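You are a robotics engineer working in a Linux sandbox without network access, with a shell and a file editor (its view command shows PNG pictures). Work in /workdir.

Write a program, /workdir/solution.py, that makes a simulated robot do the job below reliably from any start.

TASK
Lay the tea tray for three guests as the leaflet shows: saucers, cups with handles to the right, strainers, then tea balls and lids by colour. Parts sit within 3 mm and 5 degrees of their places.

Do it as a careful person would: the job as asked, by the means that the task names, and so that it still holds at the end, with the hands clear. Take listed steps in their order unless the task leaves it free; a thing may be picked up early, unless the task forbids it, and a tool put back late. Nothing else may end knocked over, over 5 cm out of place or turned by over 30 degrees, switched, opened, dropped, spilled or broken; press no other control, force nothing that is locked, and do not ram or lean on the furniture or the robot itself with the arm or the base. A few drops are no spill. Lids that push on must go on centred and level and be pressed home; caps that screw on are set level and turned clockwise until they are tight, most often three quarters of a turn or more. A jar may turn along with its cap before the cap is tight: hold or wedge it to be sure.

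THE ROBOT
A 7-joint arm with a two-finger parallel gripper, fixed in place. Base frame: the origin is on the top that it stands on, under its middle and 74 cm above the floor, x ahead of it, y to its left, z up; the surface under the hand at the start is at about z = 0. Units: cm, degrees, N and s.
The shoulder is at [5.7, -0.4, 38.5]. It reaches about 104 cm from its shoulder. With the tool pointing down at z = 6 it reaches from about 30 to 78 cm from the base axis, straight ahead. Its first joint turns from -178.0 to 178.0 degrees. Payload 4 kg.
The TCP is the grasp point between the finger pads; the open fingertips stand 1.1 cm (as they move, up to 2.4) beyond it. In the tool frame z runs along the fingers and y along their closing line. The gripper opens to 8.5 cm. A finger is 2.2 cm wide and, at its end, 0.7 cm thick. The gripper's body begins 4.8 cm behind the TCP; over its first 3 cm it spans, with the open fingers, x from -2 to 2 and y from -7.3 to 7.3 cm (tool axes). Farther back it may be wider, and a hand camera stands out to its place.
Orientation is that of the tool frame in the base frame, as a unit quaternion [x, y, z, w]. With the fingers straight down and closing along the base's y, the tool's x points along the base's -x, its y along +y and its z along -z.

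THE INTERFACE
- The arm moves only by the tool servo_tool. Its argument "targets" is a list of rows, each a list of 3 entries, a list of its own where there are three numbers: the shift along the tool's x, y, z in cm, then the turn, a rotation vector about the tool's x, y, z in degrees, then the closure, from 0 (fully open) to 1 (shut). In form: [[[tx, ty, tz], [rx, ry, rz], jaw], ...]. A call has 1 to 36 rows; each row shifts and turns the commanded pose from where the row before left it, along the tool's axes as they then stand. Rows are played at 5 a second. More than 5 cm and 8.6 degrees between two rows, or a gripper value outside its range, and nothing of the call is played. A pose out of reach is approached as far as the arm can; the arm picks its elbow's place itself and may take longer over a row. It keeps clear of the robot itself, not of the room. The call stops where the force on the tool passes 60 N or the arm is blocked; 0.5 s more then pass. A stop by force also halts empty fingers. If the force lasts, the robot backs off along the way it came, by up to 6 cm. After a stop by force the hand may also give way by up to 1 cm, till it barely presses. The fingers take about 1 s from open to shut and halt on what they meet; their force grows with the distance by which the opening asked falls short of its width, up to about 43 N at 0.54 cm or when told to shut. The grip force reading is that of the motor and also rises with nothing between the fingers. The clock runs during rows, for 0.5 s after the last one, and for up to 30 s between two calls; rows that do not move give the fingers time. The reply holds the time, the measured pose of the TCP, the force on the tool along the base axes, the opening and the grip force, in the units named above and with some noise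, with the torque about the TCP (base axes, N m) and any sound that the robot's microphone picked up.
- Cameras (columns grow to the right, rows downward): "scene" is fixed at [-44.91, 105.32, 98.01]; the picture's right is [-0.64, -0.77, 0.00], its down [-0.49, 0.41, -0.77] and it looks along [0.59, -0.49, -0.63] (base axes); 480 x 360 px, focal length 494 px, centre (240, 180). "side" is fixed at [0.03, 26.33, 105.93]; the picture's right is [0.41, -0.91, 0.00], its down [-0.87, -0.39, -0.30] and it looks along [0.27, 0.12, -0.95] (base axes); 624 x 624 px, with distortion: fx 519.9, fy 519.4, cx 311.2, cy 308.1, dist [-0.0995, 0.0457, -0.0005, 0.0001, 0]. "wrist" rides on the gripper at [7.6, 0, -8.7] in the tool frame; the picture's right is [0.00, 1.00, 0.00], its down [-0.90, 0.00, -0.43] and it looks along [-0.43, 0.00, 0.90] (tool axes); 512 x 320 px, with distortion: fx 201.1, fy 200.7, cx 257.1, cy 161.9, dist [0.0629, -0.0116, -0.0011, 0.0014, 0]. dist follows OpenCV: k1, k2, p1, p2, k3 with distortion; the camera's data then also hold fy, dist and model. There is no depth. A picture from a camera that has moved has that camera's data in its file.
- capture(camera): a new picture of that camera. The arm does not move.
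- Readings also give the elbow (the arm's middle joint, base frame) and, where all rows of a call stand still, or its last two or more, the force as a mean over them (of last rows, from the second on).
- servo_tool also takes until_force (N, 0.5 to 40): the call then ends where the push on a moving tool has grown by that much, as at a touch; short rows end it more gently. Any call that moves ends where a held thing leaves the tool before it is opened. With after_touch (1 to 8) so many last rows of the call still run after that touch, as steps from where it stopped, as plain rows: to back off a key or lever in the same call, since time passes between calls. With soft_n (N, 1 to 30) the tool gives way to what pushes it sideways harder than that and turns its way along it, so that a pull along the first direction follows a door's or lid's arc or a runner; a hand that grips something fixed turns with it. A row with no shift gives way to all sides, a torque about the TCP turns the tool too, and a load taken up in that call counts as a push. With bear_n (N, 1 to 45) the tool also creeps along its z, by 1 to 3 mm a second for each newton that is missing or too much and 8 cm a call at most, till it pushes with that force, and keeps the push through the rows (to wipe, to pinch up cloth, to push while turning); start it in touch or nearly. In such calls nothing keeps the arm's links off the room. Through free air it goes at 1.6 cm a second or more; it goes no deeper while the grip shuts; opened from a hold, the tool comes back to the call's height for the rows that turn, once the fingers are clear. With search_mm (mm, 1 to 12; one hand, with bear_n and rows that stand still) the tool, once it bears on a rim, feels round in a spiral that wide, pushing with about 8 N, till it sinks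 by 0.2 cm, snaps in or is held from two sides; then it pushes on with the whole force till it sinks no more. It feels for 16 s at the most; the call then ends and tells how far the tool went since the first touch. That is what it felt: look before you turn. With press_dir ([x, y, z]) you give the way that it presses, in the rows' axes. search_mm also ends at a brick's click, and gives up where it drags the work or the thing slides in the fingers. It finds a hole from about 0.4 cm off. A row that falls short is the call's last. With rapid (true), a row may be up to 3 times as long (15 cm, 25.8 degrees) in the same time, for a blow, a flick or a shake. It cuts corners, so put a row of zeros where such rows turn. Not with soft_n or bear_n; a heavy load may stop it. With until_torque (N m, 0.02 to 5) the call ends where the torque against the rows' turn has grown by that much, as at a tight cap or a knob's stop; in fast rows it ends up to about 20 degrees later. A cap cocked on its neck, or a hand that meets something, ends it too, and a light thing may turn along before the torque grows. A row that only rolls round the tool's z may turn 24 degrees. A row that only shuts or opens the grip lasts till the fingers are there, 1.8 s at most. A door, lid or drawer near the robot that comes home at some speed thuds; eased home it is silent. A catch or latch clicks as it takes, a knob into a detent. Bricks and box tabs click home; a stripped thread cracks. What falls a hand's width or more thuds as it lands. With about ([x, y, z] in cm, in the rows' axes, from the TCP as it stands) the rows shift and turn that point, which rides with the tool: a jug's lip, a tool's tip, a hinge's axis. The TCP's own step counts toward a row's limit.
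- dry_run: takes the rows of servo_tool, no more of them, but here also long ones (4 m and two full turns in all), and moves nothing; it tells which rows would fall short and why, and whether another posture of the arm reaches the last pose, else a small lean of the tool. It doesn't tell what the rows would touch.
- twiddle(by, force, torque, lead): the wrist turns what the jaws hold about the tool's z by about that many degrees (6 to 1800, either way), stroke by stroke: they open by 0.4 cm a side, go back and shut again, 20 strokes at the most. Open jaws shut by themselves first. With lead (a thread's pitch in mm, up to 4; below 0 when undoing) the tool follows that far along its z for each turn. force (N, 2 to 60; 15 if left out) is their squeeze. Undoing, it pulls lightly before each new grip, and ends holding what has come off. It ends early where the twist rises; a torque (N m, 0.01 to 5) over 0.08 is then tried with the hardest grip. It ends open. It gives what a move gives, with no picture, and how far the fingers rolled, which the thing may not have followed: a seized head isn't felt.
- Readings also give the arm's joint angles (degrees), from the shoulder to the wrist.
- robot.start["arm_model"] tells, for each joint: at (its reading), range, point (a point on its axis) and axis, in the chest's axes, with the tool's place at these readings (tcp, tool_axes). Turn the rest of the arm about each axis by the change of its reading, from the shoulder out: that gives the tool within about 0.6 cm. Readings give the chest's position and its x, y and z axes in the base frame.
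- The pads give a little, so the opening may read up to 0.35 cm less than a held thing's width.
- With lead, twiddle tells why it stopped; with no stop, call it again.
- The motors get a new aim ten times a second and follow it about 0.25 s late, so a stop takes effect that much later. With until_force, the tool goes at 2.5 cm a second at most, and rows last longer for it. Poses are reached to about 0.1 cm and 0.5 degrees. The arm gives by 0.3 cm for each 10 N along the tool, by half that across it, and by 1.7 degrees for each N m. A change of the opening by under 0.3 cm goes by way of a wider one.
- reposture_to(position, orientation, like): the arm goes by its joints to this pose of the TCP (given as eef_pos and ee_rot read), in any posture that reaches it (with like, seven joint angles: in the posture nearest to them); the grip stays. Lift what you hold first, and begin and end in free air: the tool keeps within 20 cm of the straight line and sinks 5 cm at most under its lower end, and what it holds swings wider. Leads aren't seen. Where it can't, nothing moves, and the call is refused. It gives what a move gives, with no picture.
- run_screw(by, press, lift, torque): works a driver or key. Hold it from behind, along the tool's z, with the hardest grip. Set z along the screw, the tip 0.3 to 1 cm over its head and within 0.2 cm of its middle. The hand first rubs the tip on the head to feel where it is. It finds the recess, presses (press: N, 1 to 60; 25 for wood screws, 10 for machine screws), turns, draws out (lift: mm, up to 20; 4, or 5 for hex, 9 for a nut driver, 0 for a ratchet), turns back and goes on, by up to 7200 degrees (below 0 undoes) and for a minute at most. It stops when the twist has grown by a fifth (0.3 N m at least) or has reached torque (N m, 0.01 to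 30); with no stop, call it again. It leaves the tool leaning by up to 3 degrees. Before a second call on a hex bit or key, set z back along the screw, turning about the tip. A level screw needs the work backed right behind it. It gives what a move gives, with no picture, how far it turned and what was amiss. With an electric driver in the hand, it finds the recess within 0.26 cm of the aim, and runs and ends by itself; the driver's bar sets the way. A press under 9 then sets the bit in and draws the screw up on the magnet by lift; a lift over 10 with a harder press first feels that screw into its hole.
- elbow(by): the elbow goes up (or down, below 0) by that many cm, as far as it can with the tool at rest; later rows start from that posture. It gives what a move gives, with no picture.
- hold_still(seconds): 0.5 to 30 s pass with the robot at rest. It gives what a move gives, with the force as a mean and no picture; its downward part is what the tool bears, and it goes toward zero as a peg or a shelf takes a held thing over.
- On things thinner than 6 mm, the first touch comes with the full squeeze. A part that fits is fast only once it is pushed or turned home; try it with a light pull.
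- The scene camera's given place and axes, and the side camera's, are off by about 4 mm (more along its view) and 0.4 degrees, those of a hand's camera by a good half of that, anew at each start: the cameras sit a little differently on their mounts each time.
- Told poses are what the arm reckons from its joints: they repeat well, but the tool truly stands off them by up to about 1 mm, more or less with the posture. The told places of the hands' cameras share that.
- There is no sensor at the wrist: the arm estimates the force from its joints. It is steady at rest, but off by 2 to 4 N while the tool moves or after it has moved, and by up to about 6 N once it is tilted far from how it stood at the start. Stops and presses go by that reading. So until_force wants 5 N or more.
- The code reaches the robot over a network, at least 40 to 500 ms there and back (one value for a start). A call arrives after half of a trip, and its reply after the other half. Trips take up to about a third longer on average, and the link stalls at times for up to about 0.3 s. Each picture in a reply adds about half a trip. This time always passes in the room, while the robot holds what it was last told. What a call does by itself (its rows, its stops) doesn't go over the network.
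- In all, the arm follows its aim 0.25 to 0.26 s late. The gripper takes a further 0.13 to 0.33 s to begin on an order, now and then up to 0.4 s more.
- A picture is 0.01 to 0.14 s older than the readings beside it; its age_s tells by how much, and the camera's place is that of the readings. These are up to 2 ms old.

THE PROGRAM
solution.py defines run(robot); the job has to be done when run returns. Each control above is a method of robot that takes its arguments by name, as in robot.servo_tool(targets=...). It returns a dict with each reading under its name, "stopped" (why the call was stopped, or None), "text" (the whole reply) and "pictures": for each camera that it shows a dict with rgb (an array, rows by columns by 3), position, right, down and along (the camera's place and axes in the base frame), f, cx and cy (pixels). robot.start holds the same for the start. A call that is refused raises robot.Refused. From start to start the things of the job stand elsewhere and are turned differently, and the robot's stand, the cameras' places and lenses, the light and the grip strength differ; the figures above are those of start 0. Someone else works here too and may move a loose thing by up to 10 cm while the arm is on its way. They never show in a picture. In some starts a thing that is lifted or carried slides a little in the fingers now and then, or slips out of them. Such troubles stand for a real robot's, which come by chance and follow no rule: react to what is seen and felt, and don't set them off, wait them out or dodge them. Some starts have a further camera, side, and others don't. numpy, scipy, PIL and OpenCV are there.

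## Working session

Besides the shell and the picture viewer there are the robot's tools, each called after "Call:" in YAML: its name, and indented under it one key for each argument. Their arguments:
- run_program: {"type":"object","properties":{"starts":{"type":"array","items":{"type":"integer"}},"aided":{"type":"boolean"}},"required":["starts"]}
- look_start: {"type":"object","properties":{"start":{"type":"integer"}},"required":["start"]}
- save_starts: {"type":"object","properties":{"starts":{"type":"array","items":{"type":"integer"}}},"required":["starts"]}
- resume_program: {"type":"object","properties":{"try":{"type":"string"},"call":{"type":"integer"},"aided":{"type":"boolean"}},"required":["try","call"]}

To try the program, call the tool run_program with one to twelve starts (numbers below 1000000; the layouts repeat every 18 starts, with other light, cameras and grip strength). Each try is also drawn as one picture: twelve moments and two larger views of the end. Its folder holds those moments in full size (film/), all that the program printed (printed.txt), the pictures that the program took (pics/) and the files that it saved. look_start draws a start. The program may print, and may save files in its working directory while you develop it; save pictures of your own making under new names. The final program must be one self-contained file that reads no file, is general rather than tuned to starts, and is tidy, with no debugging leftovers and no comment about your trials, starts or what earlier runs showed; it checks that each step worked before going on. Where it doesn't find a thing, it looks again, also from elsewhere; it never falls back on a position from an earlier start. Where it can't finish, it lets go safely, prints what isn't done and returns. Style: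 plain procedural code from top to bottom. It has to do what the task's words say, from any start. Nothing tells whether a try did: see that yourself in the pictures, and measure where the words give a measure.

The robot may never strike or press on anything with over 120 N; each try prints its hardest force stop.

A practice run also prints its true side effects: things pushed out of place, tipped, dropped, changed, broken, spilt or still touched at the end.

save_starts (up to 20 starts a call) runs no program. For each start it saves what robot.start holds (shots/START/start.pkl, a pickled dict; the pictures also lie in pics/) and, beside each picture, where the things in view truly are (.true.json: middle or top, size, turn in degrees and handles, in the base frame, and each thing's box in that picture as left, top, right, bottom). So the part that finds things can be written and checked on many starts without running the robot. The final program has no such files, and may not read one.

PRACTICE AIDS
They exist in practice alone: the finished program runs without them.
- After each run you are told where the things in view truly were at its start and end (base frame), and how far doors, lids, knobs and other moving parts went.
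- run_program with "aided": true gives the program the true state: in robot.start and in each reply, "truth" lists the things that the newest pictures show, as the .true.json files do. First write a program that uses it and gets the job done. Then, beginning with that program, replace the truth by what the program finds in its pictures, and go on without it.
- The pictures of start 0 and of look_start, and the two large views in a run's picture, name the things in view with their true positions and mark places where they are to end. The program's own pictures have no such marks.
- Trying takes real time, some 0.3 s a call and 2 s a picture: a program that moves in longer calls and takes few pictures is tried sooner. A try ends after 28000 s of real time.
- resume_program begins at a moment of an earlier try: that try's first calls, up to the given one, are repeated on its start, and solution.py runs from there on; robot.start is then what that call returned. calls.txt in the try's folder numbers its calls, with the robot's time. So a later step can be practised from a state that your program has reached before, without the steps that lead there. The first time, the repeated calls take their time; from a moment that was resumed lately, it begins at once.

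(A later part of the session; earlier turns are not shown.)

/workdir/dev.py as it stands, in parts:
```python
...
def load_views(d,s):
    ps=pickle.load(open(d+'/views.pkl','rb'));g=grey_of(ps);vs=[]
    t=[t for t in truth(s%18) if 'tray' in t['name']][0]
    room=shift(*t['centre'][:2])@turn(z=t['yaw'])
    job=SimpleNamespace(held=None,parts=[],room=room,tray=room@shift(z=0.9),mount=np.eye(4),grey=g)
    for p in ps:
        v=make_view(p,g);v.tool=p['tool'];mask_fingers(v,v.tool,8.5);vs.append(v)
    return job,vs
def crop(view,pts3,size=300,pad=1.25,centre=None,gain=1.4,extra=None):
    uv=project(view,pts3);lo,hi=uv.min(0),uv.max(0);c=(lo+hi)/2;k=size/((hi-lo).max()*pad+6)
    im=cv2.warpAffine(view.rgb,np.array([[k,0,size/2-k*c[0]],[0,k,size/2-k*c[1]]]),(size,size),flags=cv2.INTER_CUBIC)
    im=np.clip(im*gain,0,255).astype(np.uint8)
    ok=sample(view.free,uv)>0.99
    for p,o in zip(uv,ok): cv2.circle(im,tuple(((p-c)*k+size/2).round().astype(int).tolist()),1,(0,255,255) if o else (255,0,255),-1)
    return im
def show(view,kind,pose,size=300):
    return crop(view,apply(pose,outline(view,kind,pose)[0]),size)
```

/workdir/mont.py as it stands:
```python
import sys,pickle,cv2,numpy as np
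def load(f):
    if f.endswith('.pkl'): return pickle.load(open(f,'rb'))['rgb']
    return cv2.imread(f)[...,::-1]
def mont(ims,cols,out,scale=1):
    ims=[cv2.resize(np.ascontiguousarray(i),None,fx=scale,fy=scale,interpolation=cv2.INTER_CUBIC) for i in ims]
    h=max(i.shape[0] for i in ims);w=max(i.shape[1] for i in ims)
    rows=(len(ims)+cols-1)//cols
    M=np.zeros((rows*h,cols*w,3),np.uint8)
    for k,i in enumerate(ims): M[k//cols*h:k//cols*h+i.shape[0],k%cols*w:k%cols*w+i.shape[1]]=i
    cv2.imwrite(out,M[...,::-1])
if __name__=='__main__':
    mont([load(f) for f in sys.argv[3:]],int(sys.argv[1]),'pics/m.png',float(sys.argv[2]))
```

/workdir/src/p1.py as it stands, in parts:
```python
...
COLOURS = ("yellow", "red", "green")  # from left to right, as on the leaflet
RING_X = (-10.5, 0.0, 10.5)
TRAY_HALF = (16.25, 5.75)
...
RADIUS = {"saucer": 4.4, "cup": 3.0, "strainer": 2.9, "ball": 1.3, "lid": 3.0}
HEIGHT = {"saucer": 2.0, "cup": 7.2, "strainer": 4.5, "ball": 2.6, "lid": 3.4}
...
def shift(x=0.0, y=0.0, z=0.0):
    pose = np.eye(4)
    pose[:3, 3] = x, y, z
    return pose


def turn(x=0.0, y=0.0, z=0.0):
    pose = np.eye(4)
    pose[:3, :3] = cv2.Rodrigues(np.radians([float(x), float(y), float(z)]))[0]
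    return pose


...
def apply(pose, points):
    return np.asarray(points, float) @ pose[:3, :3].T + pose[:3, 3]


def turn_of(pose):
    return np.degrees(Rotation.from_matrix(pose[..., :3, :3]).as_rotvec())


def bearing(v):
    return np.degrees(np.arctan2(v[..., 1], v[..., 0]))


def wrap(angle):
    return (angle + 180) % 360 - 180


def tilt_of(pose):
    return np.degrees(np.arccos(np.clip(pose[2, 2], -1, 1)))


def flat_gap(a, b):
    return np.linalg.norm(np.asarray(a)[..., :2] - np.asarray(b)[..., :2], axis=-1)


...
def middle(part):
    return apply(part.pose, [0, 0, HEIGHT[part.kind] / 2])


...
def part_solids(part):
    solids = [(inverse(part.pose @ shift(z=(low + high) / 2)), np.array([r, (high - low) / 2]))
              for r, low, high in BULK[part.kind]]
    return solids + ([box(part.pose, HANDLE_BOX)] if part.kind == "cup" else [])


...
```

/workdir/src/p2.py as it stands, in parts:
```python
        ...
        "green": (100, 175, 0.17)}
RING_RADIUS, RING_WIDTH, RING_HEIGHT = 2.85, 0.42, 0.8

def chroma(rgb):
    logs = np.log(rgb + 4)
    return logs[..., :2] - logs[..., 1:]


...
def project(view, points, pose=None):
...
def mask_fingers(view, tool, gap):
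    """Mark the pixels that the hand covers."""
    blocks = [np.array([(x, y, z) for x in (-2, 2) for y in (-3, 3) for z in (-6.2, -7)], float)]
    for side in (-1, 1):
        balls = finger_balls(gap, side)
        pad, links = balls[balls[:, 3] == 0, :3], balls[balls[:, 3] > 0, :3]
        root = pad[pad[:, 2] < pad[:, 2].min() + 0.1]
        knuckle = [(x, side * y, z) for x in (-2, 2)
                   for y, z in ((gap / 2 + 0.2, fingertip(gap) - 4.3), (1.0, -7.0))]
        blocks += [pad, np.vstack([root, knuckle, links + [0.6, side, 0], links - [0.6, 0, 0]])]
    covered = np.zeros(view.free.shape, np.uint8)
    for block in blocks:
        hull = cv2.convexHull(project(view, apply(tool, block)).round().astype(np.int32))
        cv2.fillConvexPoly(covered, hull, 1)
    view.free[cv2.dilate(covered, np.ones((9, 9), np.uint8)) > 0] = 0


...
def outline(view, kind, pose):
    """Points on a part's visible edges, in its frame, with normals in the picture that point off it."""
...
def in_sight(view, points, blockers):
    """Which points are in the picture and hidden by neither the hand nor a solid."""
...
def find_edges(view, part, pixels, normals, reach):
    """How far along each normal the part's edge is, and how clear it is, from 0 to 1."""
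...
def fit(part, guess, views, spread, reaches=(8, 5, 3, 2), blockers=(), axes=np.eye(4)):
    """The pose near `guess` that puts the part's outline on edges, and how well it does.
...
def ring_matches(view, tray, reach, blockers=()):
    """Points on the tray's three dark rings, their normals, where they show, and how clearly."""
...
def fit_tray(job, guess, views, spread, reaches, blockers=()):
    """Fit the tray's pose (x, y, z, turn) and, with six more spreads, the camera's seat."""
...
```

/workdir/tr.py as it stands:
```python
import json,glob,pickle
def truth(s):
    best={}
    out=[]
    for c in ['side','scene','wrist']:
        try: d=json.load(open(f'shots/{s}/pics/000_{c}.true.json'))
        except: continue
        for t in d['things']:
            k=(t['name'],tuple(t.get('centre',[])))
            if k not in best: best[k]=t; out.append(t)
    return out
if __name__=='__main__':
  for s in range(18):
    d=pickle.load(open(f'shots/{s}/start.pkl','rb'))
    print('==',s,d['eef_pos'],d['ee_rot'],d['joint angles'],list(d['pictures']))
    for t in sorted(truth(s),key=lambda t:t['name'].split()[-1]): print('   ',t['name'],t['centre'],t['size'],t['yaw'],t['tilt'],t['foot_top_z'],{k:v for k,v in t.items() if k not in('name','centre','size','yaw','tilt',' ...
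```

View /workdir/pics/v0.png

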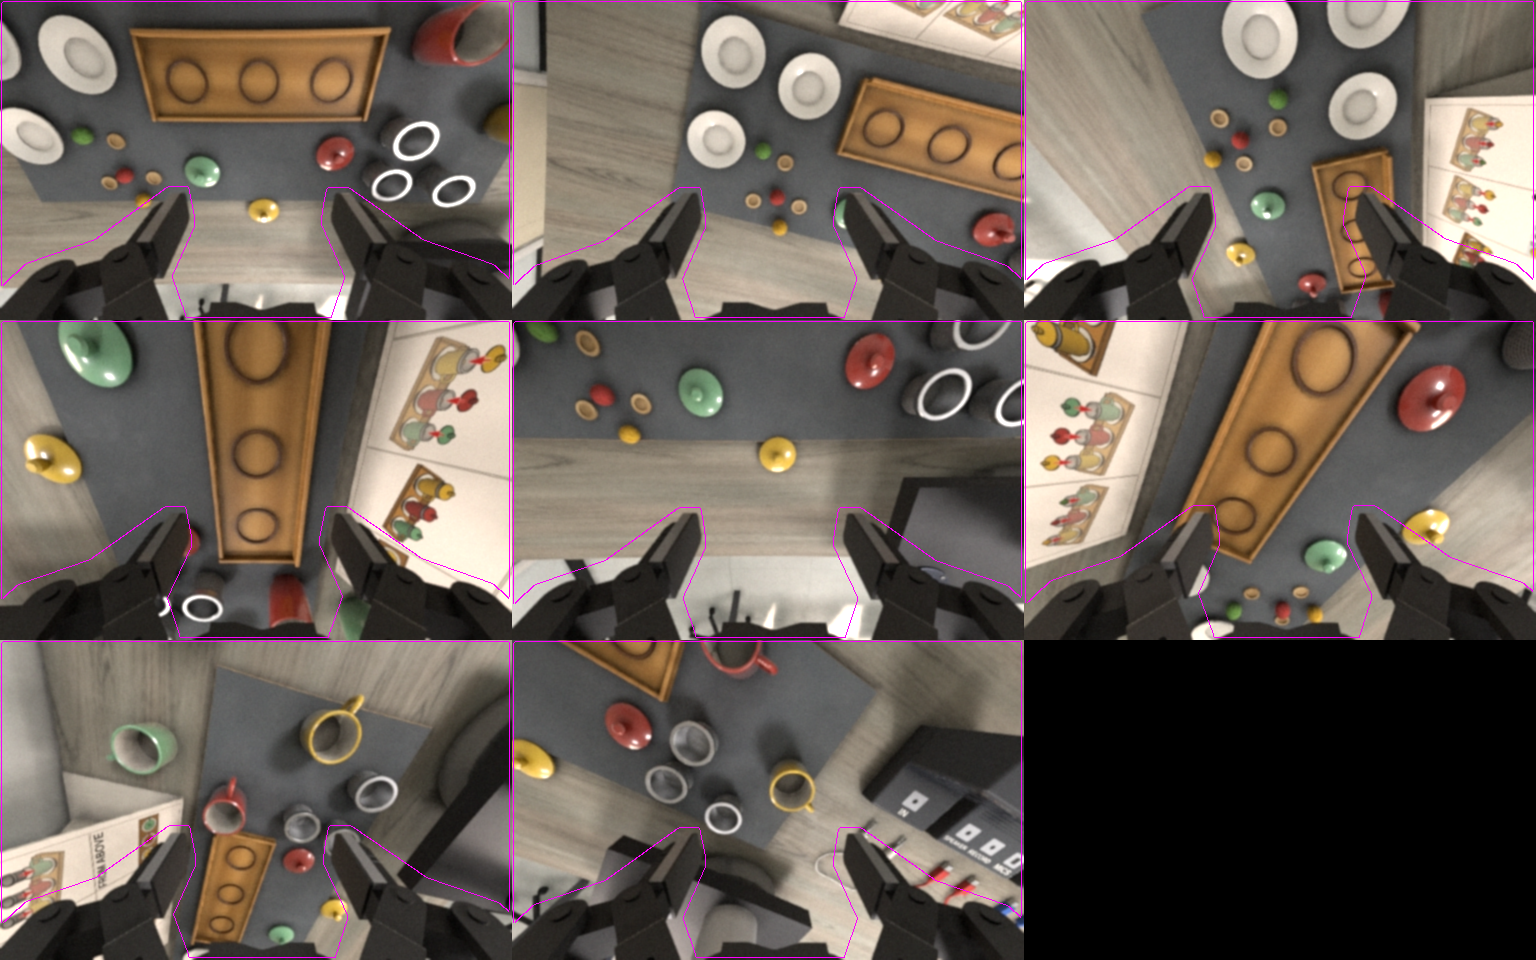

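View /workdir/pics/v2.png

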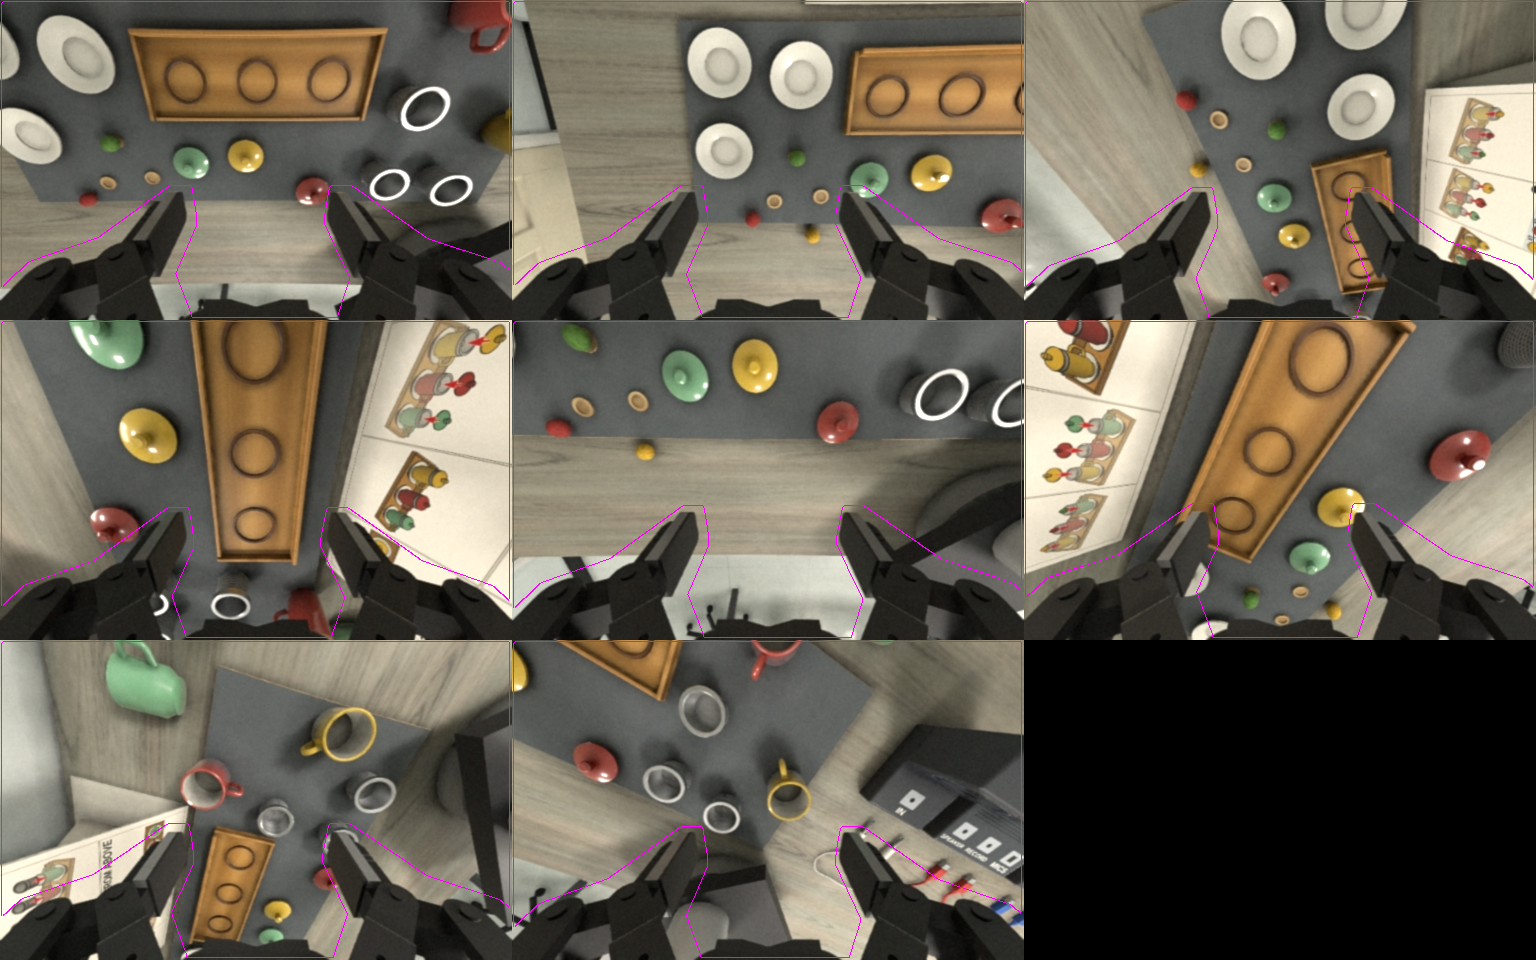

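```bash
cd /workdir; sed -i 's/for y in (-3, 3) for z in (-6.2, -7)\]/for y in (-3, 3) for z in (-5.5, -7)]/' src/p2.py; cat > t1.py <<'E'
exec(open('dev.py').read())
from scipy.optimize import minimize
D={s:load_views(f'runs/007_start{s}',s) for s in (0,2)}
def f(x,pr=False):
    global RING_X,RING_RADIUS,RING_HEIGHT,RING_WIDTH
    RING_X=(-x[0],0,x[0]);RING_RADIUS=x[1];RING_HEIGHT=x[2];RING_WIDTH=x[3]
    t=0
    for s,(job,vs) in D.items():
        r=fit_tray(job,job.tray,vs,[2,2,.03,3,.3,.3,.4,.4,.4,.4],(6,4,3,2,2));t+=r.score
        if pr: print(s,round(r.score,3),r.seen,r.pose[:3,3],bearing(r.pose[:3,0]),r.mount[:3,3],turn_of(r.mount))
    return -t
for h in (0.6,0.8,1.0):
  for sp in (10.3,10.4,10.5):
    print(h,sp,[round(-f([sp,rr,h,.42]),3) for rr in (2.72,2.76,2.8,2.84)])
f([10.4,2.78,.8,.42],True)
f([10.5,2.8,.8,.42],True)
E
python3 t1.py
```

```text
0.6 10.3 [np.float64(1.629), np.float64(1.704), np.float64(1.695), np.float64(1.618)]
0.6 10.4 [np.float64(1.648), np.float64(1.774), np.float64(1.8), np.float64(1.712)]
0.6 10.5 [np.float64(1.558), np.float64(1.68), np.float64(1.723), np.float64(1.672)]
0.8 10.3 [np.float64(1.626), np.float64(1.7), np.float64(1.694), np.float64(1.618)]
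0.8 10.4 [np.float64(1.65), np.float64(1.775), np.float64(1.799), np.float64(1.715)]
0.8 10.5 [np.float64(1.563), np.float64(1.682), np.float64(1.725), np.float64(1.672)]
1.0 10.3 [np.float64(1.622), np.float64(1.693), np.float64(1.687), np.float64(1.614)]
1.0 10.4 [np.float64(1.648), np.float64(1.769), np.float64(1.792), np.float64(1.711)]
1.0 10.5 [np.float64(1.562), np.float64(1.682), np.float64(1.724), np.float64(1.669)]
0 0.909 15.95 [37.73 40.09  0.9 ] -89.89613237043736 [-0.1   0.19  0.01] [ 0.08 -0.14 -0.15]
2 0.892 15.7 [55.02  1.84  0.9 ] -134.86316151253135 [ 0.11  0.22 -0.06] [ 0.07 -0.06 -0.23]
0 0.873 15.933333333333334 [37.75 40.09  0.9 ] -89.8977605369856 [-0.08  0.22 -0.08] [ 0.13 -0.2  -0.19]
2 0.853 15.7 [55.05  1.83  0.9 ] -134.91567113389956 [ 0.14  0.25 -0.14] [ 0.12 -0.15 -0.3 ]
```

```bash
cd /workdir; python3 -c "
import json
d=json.load(open('shots/0/pics/000_side.true.json'))
print({k:v for k,v in d.items() if k!='things'})
print([t for t in d['things'] if 'tray' in t['name']])
"; ls start0 start0/pics; ls runs; python3 -c "
import cv2
im=cv2.imread('/workdir/start0/pics/000_side.png');print(im.shape)
cv2.imwrite('/workdir/pics/m.png',cv2.resize(im,None,fx=1.6,fy=1.6,interpolation=cv2.INTER_CUBIC))"
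```

```text
{'time_s': 0.0}
[{'name': 'bamboo tea tray', 'centre': [37.8, 40.0, 2.4], 'size': [32.5, 11.5, 3.0], 'yaw': -90.0, 'tilt': 0, 'foot_top_z': [0.9, 3.9], 'box': [245, 221, 406, 328]}]
start0:
pics

start0/pics:
000_scene.json
000_scene.png
000_side.json
000_side.png
000_wrist.json
000_wrist.png
002_start1
003_start0
004_start10
005_start0
006_start0
007_start0
007_start2
(624, 624, 3)
```

View /workdir/pics/m.png

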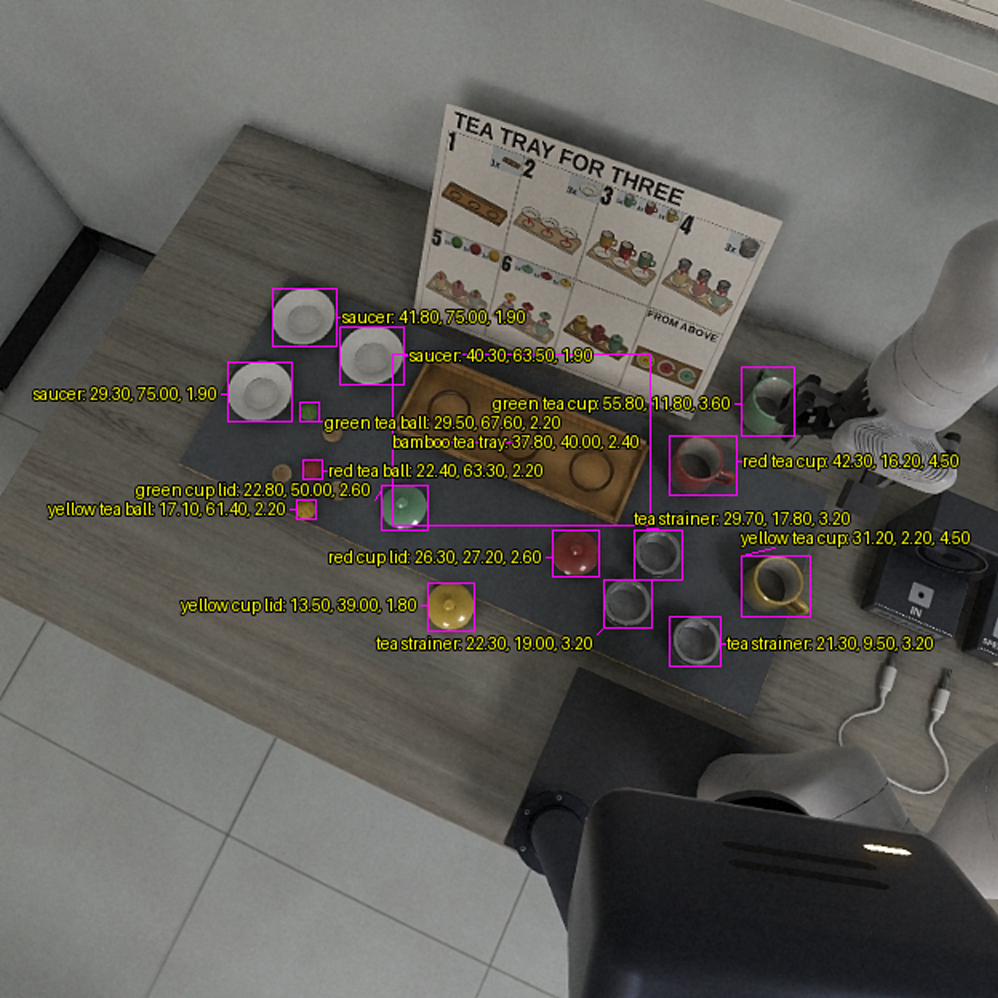

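```bash
cd /workdir; sed -i 's/RING_X = (-10.5, 0.0, 10.5)/RING_X = (-10.4, 0.0, 10.4)/' src/p1.py; sed -i 's/RING_RADIUS, RING_WIDTH, RING_HEIGHT = 2.85, 0.42, 0.8/RING_RADIUS, RING_WIDTH, RING_HEIGHT = 2.79, 0.42, 0.8/' src/p2.py
cat >> dev.py <<'E'
def true_parts(things):
    out=[]
    for t in things:
        n=t['name'];k=n.split()[-1]
        if k not in RADIUS: continue
        c=n.split()[0] if n.split()[0] in COLOURS else None
        pose=shift(*t['centre'])@turn(z=t['yaw'] if k=='cup' else 0)@shift(-1.25 if k=='cup' else 0,0,-HEIGHT[k]/2)
        out.append(SimpleNamespace(kind=k,colour=c,pose=pose,tilt=t['tilt'] if k!='ball' else 0,t=t))
    return out
def calib(job,vs):
    r=fit_tray(job,job.tray,vs,[2,2,.03,3,.3,.3,.4,.4,.4,.4],(6,4,3,2,2));job.tray=r.pose;job.mount=r.mount
    for v in vs:v.pose=v.told@job.mount
E
cat > t2.py <<'E'
exec(open('dev.py').read())
for s in (0,2):
    job,vs=load_views(f'runs/007_start{s}',s);calib(job,vs)
    job.parts=true_parts(truth(s));ims=[]
    for p in job.parts:
        if p.tilt>5: continue
        bl=[x for q in job.parts if q is not p and flat_gap(middle(p),middle(q))<14 for x in part_solids(q)]
        t0=time.time();r=fit(p,p.pose,vs,[1,1,1,5,5,20 if p.kind=='cup' else 1e-3],(5,3,2,2),bl)
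        d=r.pose[:3,3]-p.pose[:3,3]
        print(s,p.kind,p.colour,d,round(tilt_of(r.pose),1),round(wrap(bearing(r.pose[:3,0])-bearing(p.pose[:3,0])),1),round(r.score,2),round(r.seen,1),round(time.time()-t0,2))
        if s==0 and p.colour in(None,'yellow','green'):
            ok=[v for v in vs if in_sight(v,apply(r.pose,outline(v,p.kind,r.pose)[0]),()).mean()>.9]
            ok.sort(key=lambda v:np.linalg.norm(v.pose[:3,3]-p.pose[:3,3]))
            ims+=[show(v,p.kind,r.pose,250) for v in ok[:2]]
    if s==0: mont(ims,6,'pics/m.png')
E
python3 t2.py
```

```text
0 saucer None [0.12 0.05 0.29] 0.5 -0.0 0.98 1.7 0.03
0 cup yellow [-0.78  0.08 -0.03] 6.1 3.0 0.48 2.0 0.04
0 strainer None [0.03 0.   0.07] 1.4 -0.0 0.8 4.5 0.05
0 ball yellow [0.1  0.04 0.14] 0.1 0.0 0.89 4.3 0.03
0 lid yellow [0.3  0.06 0.28] 7.1 -0.0 0.66 6.2 0.04
0 saucer None [0.17 0.02 0.29] 0.7 0.0 0.97 2.5 0.03
0 cup red [0.16 0.02 0.24] 0.9 0.0 0.6 2.6 0.05
0 strainer None [ 0.1  -0.03  0.13] 1.5 -0.0 0.83 3.0 0.04
0 ball red [0.12 0.05 0.17] 0.1 0.0 0.89 5.0 0.03
0 lid red [0.16 0.05 0.24] 2.8 -0.0 0.84 7.3 0.05
0 saucer None [0.14 0.05 0.21] 0.7 0.0 0.97 3.0 0.03
0 cup green [0.38 0.44 0.09] 3.5 0.0 0.67 1.0 0.02
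0 strainer None [ 0.03 -0.    0.09] 1.5 -0.0 0.83 3.5 0.04
0 ball green [0.11 0.06 0.13] 0.1 -0.0 0.81 4.5 0.03
0 lid green [0.18 0.01 0.27] 2.9 0.0 0.85 5.3 0.05
2 saucer None [0.06 0.09 0.27] 0.7 0.0 0.99 1.7 0.02
2 cup yellow [-0.29  0.04  0.26] 2.8 0.7 0.52 2.2 0.04
2 strainer None [0.04 0.09 0.03] 0.8 0.0 0.83 4.0 0.04
2 ball yellow [0.06 0.16 0.18] 0.3 -0.0 0.87 3.7 0.03
2 lid yellow [0.2  0.02 0.28] 3.3 0.0 0.79 7.1 0.06
2 saucer None [0.05 0.05 0.31] 1.1 0.0 0.98 2.5 0.03
2 cup red [ 0.55 -0.11  0.51] 4.9 -0.6 0.59 2.1 0.05
2 strainer None [0.05 0.05 0.07] 1.1 -0.0 0.86 3.0 0.04
2 ball red [0.15 0.02 0.23] 0.2 0.0 0.91 4.0 0.03
2 lid red [0.19 0.08 0.27] 4.1 0.1 0.76 7.0 0.05
2 saucer None [0.1  0.12 0.25] 0.6 -0.0 0.98 3.0 0.03
2 strainer None [0.01 0.06 0.03] 0.9 0.0 0.87 3.5 0.04
2 ball green [0.13 0.09 0.2 ] 0.6 0.0 0.89 5.0 0.03
2 lid green [0.18 0.07 0.26] 3.0 0.0 0.85 5.6 0.05
```

View /workdir/pics/m.png

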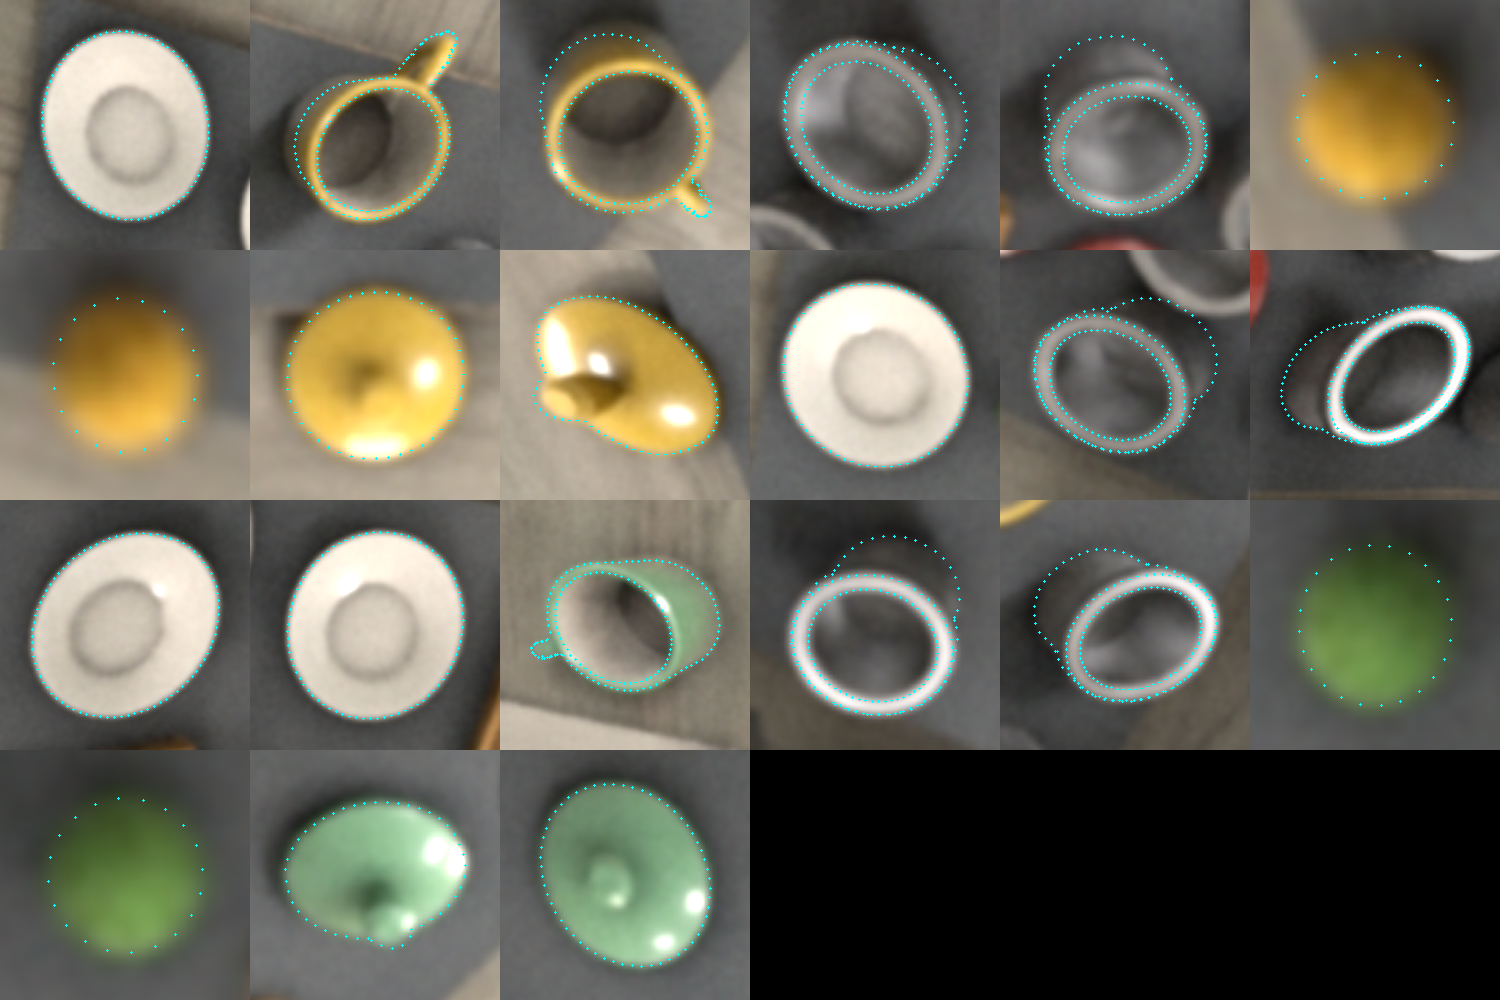

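```bash
cd /workdir; cat > t3.py <<'E'
exec(open('dev.py').read())
for gam in (1,1.5,2.2):
  for s in (0,2):
    job,vs=load_views(f'runs/007_start{s}',s)
    ps=pickle.load(open(f'runs/007_start{s}/views.pkl','rb'))
    for v,p in zip(vs,ps):
        v.rgb=cv2.GaussianBlur((p['rgb'].astype(np.float32)/110)**gam*110/gam,(0,0),0.6)
    calib(job,vs)
    job.parts=true_parts(truth(s));R={}
    for p in job.parts:
        if p.tilt>2: continue
        bl=[x for q in job.parts if q is not p and flat_gap(middle(p),middle(q))<14 for x in part_solids(q)]
        r=fit(p,p.pose,vs,[1,1,1,5,5,20 if p.kind=='cup' else 1e-3],(5,3,2,2),bl)
        R.setdefault(p.kind,[]).append(np.r_[r.pose[:3,3]-p.pose[:3,3],tilt_of(r.pose),r.score])
    print(gam,s,job.mount[:3,3],{k:np.mean(v,0).round(2).tolist() for k,v in R.items()})
# edge profile of saucer
job,vs=load_views('runs/007_start0',0)
p=pickle.load(open('runs/007_start0/views.pkl','rb'))[1]['rgb']
print(p[52,182:196,1],p[52,248:260,1],p[139,168:182,1])
E
python3 t3.py
```

```text
1 0 [-0.09  0.2   0.01] {'saucer': [0.15, 0.04, 0.26, 0.64, 0.98], 'cup': [-0.08, 0.18, 0.1, 3.51, 0.59], 'strainer': [0.05, -0.01, 0.1, 1.47, 0.82], 'ball': [0.11, 0.05, 0.14, 0.1, 0.86], 'lid': [0.17, 0.03, 0.25, 2.85, 0.84]}
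1 2 [ 0.12  0.22 -0.06] {'saucer': [0.07, 0.08, 0.27, 0.8, 0.98], 'cup': [0.13, -0.03, 0.38, 3.84, 0.56], 'strainer': [0.03, 0.07, 0.04, 0.94, 0.85], 'ball': [0.12, 0.09, 0.2, 0.36, 0.89], 'lid': [0.19, 0.06, 0.27, 3.46, 0.8]}
1.5 0 [-0.09  0.2   0.01] {'saucer': [0.14, 0.03, 0.24, 1.04, 0.98], 'cup': [-0.08, 0.17, 0.09, 3.58, 0.58], 'strainer': [0.08, -0.01, 0.08, 0.98, 0.82], 'ball': [0.11, 0.05, 0.11, 0.3, 0.8], 'lid': [0.17, 0.03, 0.25, 3.5, 0.82]}
1.5 2 [ 0.12  0.22 -0.06] {'saucer': [0.07, 0.08, 0.26, 1.31, 0.97], 'cup': [0.11, -0.05, 0.39, 4.22, 0.56], 'strainer': [0.04, 0.07, 0.03, 0.8, 0.84], 'ball': [0.12, 0.09, 0.19, 0.31, 0.86], 'lid': [0.19, 0.05, 0.27, 4.05, 0.79]}
2.2 0 [-0.09  0.19  0.01] {'saucer': [0.14, 0.02, 0.21, 1.96, 0.97], 'cup': [-0.07, 0.16, 0.09, 3.72, 0.56], 'strainer': [0.1, -0.0, 0.06, 0.63, 0.79], 'ball': [0.12, 0.05, 0.06, 0.27, 0.7], 'lid': [0.16, 0.03, 0.22, 4.29, 0.79]}
2.2 2 [ 0.13  0.21 -0.06] {'saucer': [0.06, 0.07, 0.24, 1.87, 0.95], 'cup': [0.07, -0.08, 0.39, 4.7, 0.53], 'strainer': [0.05, 0.07, 0.02, 0.62, 0.8], 'ball': [0.12, 0.09, 0.16, 0.24, 0.77], 'lid': [0.2, 0.05, 0.26, 4.72, 0.78]}
[ 62  56  51  47  44  43  54 101 152 165 163 165 161 160] [150 149 151 154 143  99  55  44  45  48  49  50] [ 71  66  57  53  57  56  72 118 159 173 172 172 176 177]
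```

```bash
cd /workdir; cat > t3.py <<'E'
exec(open('dev.py').read())
from scipy.optimize import least_squares
# bundle: mount + per-part xy + per-kind (dz, scale)
for s in (0,2):
    job,vs=load_views(f'runs/007_start{s}',s);calib(job,vs)
    job.parts=[p for p in true_parts(truth(s)) if p.tilt<2 and p.kind in('saucer','strainer','lid','ball')]
    E=[]
    for i,p in enumerate(job.parts):
        bl=[x for q in true_parts(truth(s)) if 1<flat_gap(middle(p),middle(q))<14 for x in part_solids(q)]
        r=fit(p,p.pose,vs,[1,1,1,1e-3,1e-3,1e-3],(5,3,2,2),bl)
        for v in vs:
            pts,n=outline(v,p.kind,r.pose);k=in_sight(v,apply(r.pose,pts),bl)
            if p.kind=='strainer': k&=pts[:,2]>4.3
            if k.mean()>.2:
                pts,n=pts[k],n[k];px=project(v,apply(r.pose,pts));o,w=find_edges(v,p,px,n,2)
                E.append((i,v,pts,n,px+o[:,None]*n,w))
    T=[ring_matches(v,job.tray,2) for v in vs]
    K=['saucer','strainer','lid','ball']
    def res(x):
        m=shift(*x[:3])@turn(*x[3:6]);out=[x[:3]/.3,x[3:6]/.4,x[6:7]/1e-3*0]
        tr=job.tray@shift(x[6],x[7],x[8])@turn(z=x[9])
        for v,(pts,n,e,w,_) in zip(vs,T): out.append(((project(v,apply(tr,pts),v.told@m)-e)*n).sum(1)*w)
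        for i,v,pts,n,e,w in E:
            p=job.parts[i];k=K.index(p.kind);dz,b=x[10+2*k:12+2*k]
            if k==1: dz=0
            out.append((((project(v,apply(shift(*x[18+2*i:20+2*i],dz)@p.pose,pts),v.told@m)-e)*n).sum(1)+b)*w)
        return np.concatenate(out)
    r=least_squares(res,np.zeros(18+2*len(job.parts)),loss='soft_l1',f_scale=.4);x=r.x
    print(s,'mount',x[:6],'was',job.mount[:3,3],turn_of(job.mount));print(' tray',x[6:10],job.tray[:3,3],' dz,bias',dict(zip(K,x[10:18].reshape(-1,2).round(2).tolist())))
    for i,p in enumerate(job.parts): print('  ',p.kind,p.pose[:2,3],x[18+2*i:20+2*i])
E
python3 t3.py
```

```text
0 mount [-0.08  0.17  0.07  0.04 -0.17 -0.18] was [-0.09  0.2   0.01] [ 0.08 -0.15 -0.16]
 tray [-0.01 -0.01 -0.05 -0.01] [37.73 40.09  0.9 ]  dz,bias {'saucer': [0.18, 0.1], 'strainer': [-0.53, 0.28], 'lid': [0.2, -0.38], 'ball': [0.13, -0.22]}
   saucer [41.8 75. ] [0.12 0.04]
   strainer [29.7 17.8] [0.12 0.01]
   ball [17.1 61.4] [0.1  0.03]
   saucer [29.3 75. ] [0.14 0.03]
   strainer [22.3 19. ] [0.14 0.01]
   ball [22.4 63.3] [0.11 0.04]
   lid [26.3 27.2] [0.14 0.05]
   saucer [40.3 63.5] [0.11 0.05]
   strainer [21.3  9.5] [0.12 0.03]
   ball [29.5 67.6] [0.09 0.04]
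   lid [22.8 50. ] [0.14 0.01]
2 mount [ 0.09  0.18 -0.    0.02 -0.01 -0.19] was [ 0.12  0.22 -0.06] [ 0.08 -0.08 -0.24]
 tray [ 0.   -0.   -0.03 -0.01] [55.03  1.84  0.9 ]  dz,bias {'saucer': [0.18, -0.08], 'strainer': [4.87, 0.11], 'lid': [0.25, -0.46], 'ball': [0.14, -0.16]}
   saucer [82.6 23.5] [0.06 0.06]
   strainer [ 36.7 -11.5] [0.07 0.05]
   ball [52.3 32.7] [0.05 0.15]
   lid [47.9 11.5] [0.18 0.04]
   saucer [73.8 32.3] [0.05 0.07]
   strainer [29.2 -2.3] [0.09 0.06]
   ball [62.3 37.8] [0.14 0.01]
   lid [34.2  7.9] [0.15 0.11]
   saucer [73.4 16.4] [0.09 0.1 ]
   strainer [21.8 -8.3] [0.07 0.04]
   ball [64.9 24.9] [0.1  0.08]
   lid [53.7 19.1] [0.16 0.07]
```

```bash
cd /workdir; cat > t4.py <<'E'
exec(open('dev.py').read())
ims=[]
for s in (0,2):
    job,vs=load_views(f'runs/007_start{s}',s);calib(job,vs)
    for p in true_parts(truth(s)):
        if p.kind!='cup' or p.tilt>5: continue
        p.pose=shift(.12,.05)@p.pose
        for v in vs[6:7]:
            pts=apply(p.pose,outline(v,'cup',p.pose)[0])
            ims.append(crop(v,pts,300,gain=2.2))
            d={'red':0,'yellow':90,'green':150}[p.colour]
            t=(chroma(v.rgb)-job.grey)@np.array([np.cos(np.radians(d)),np.sin(np.radians(d))])
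            w=SimpleNamespace(**vars(v));w.rgb=np.repeat(np.clip(t*250,0,255)[...,None],3,2).astype(np.float32)
            ims.append(crop(w,pts,300,gain=1))
            w.rgb=np.repeat(v.masks[p.colour][...,None]*200,3,2);ims.append(crop(w,pts,300,gain=1))
mont(ims,6,'pics/m.png',.85)
E
python3 t4.py
```

```text
(no output)
```

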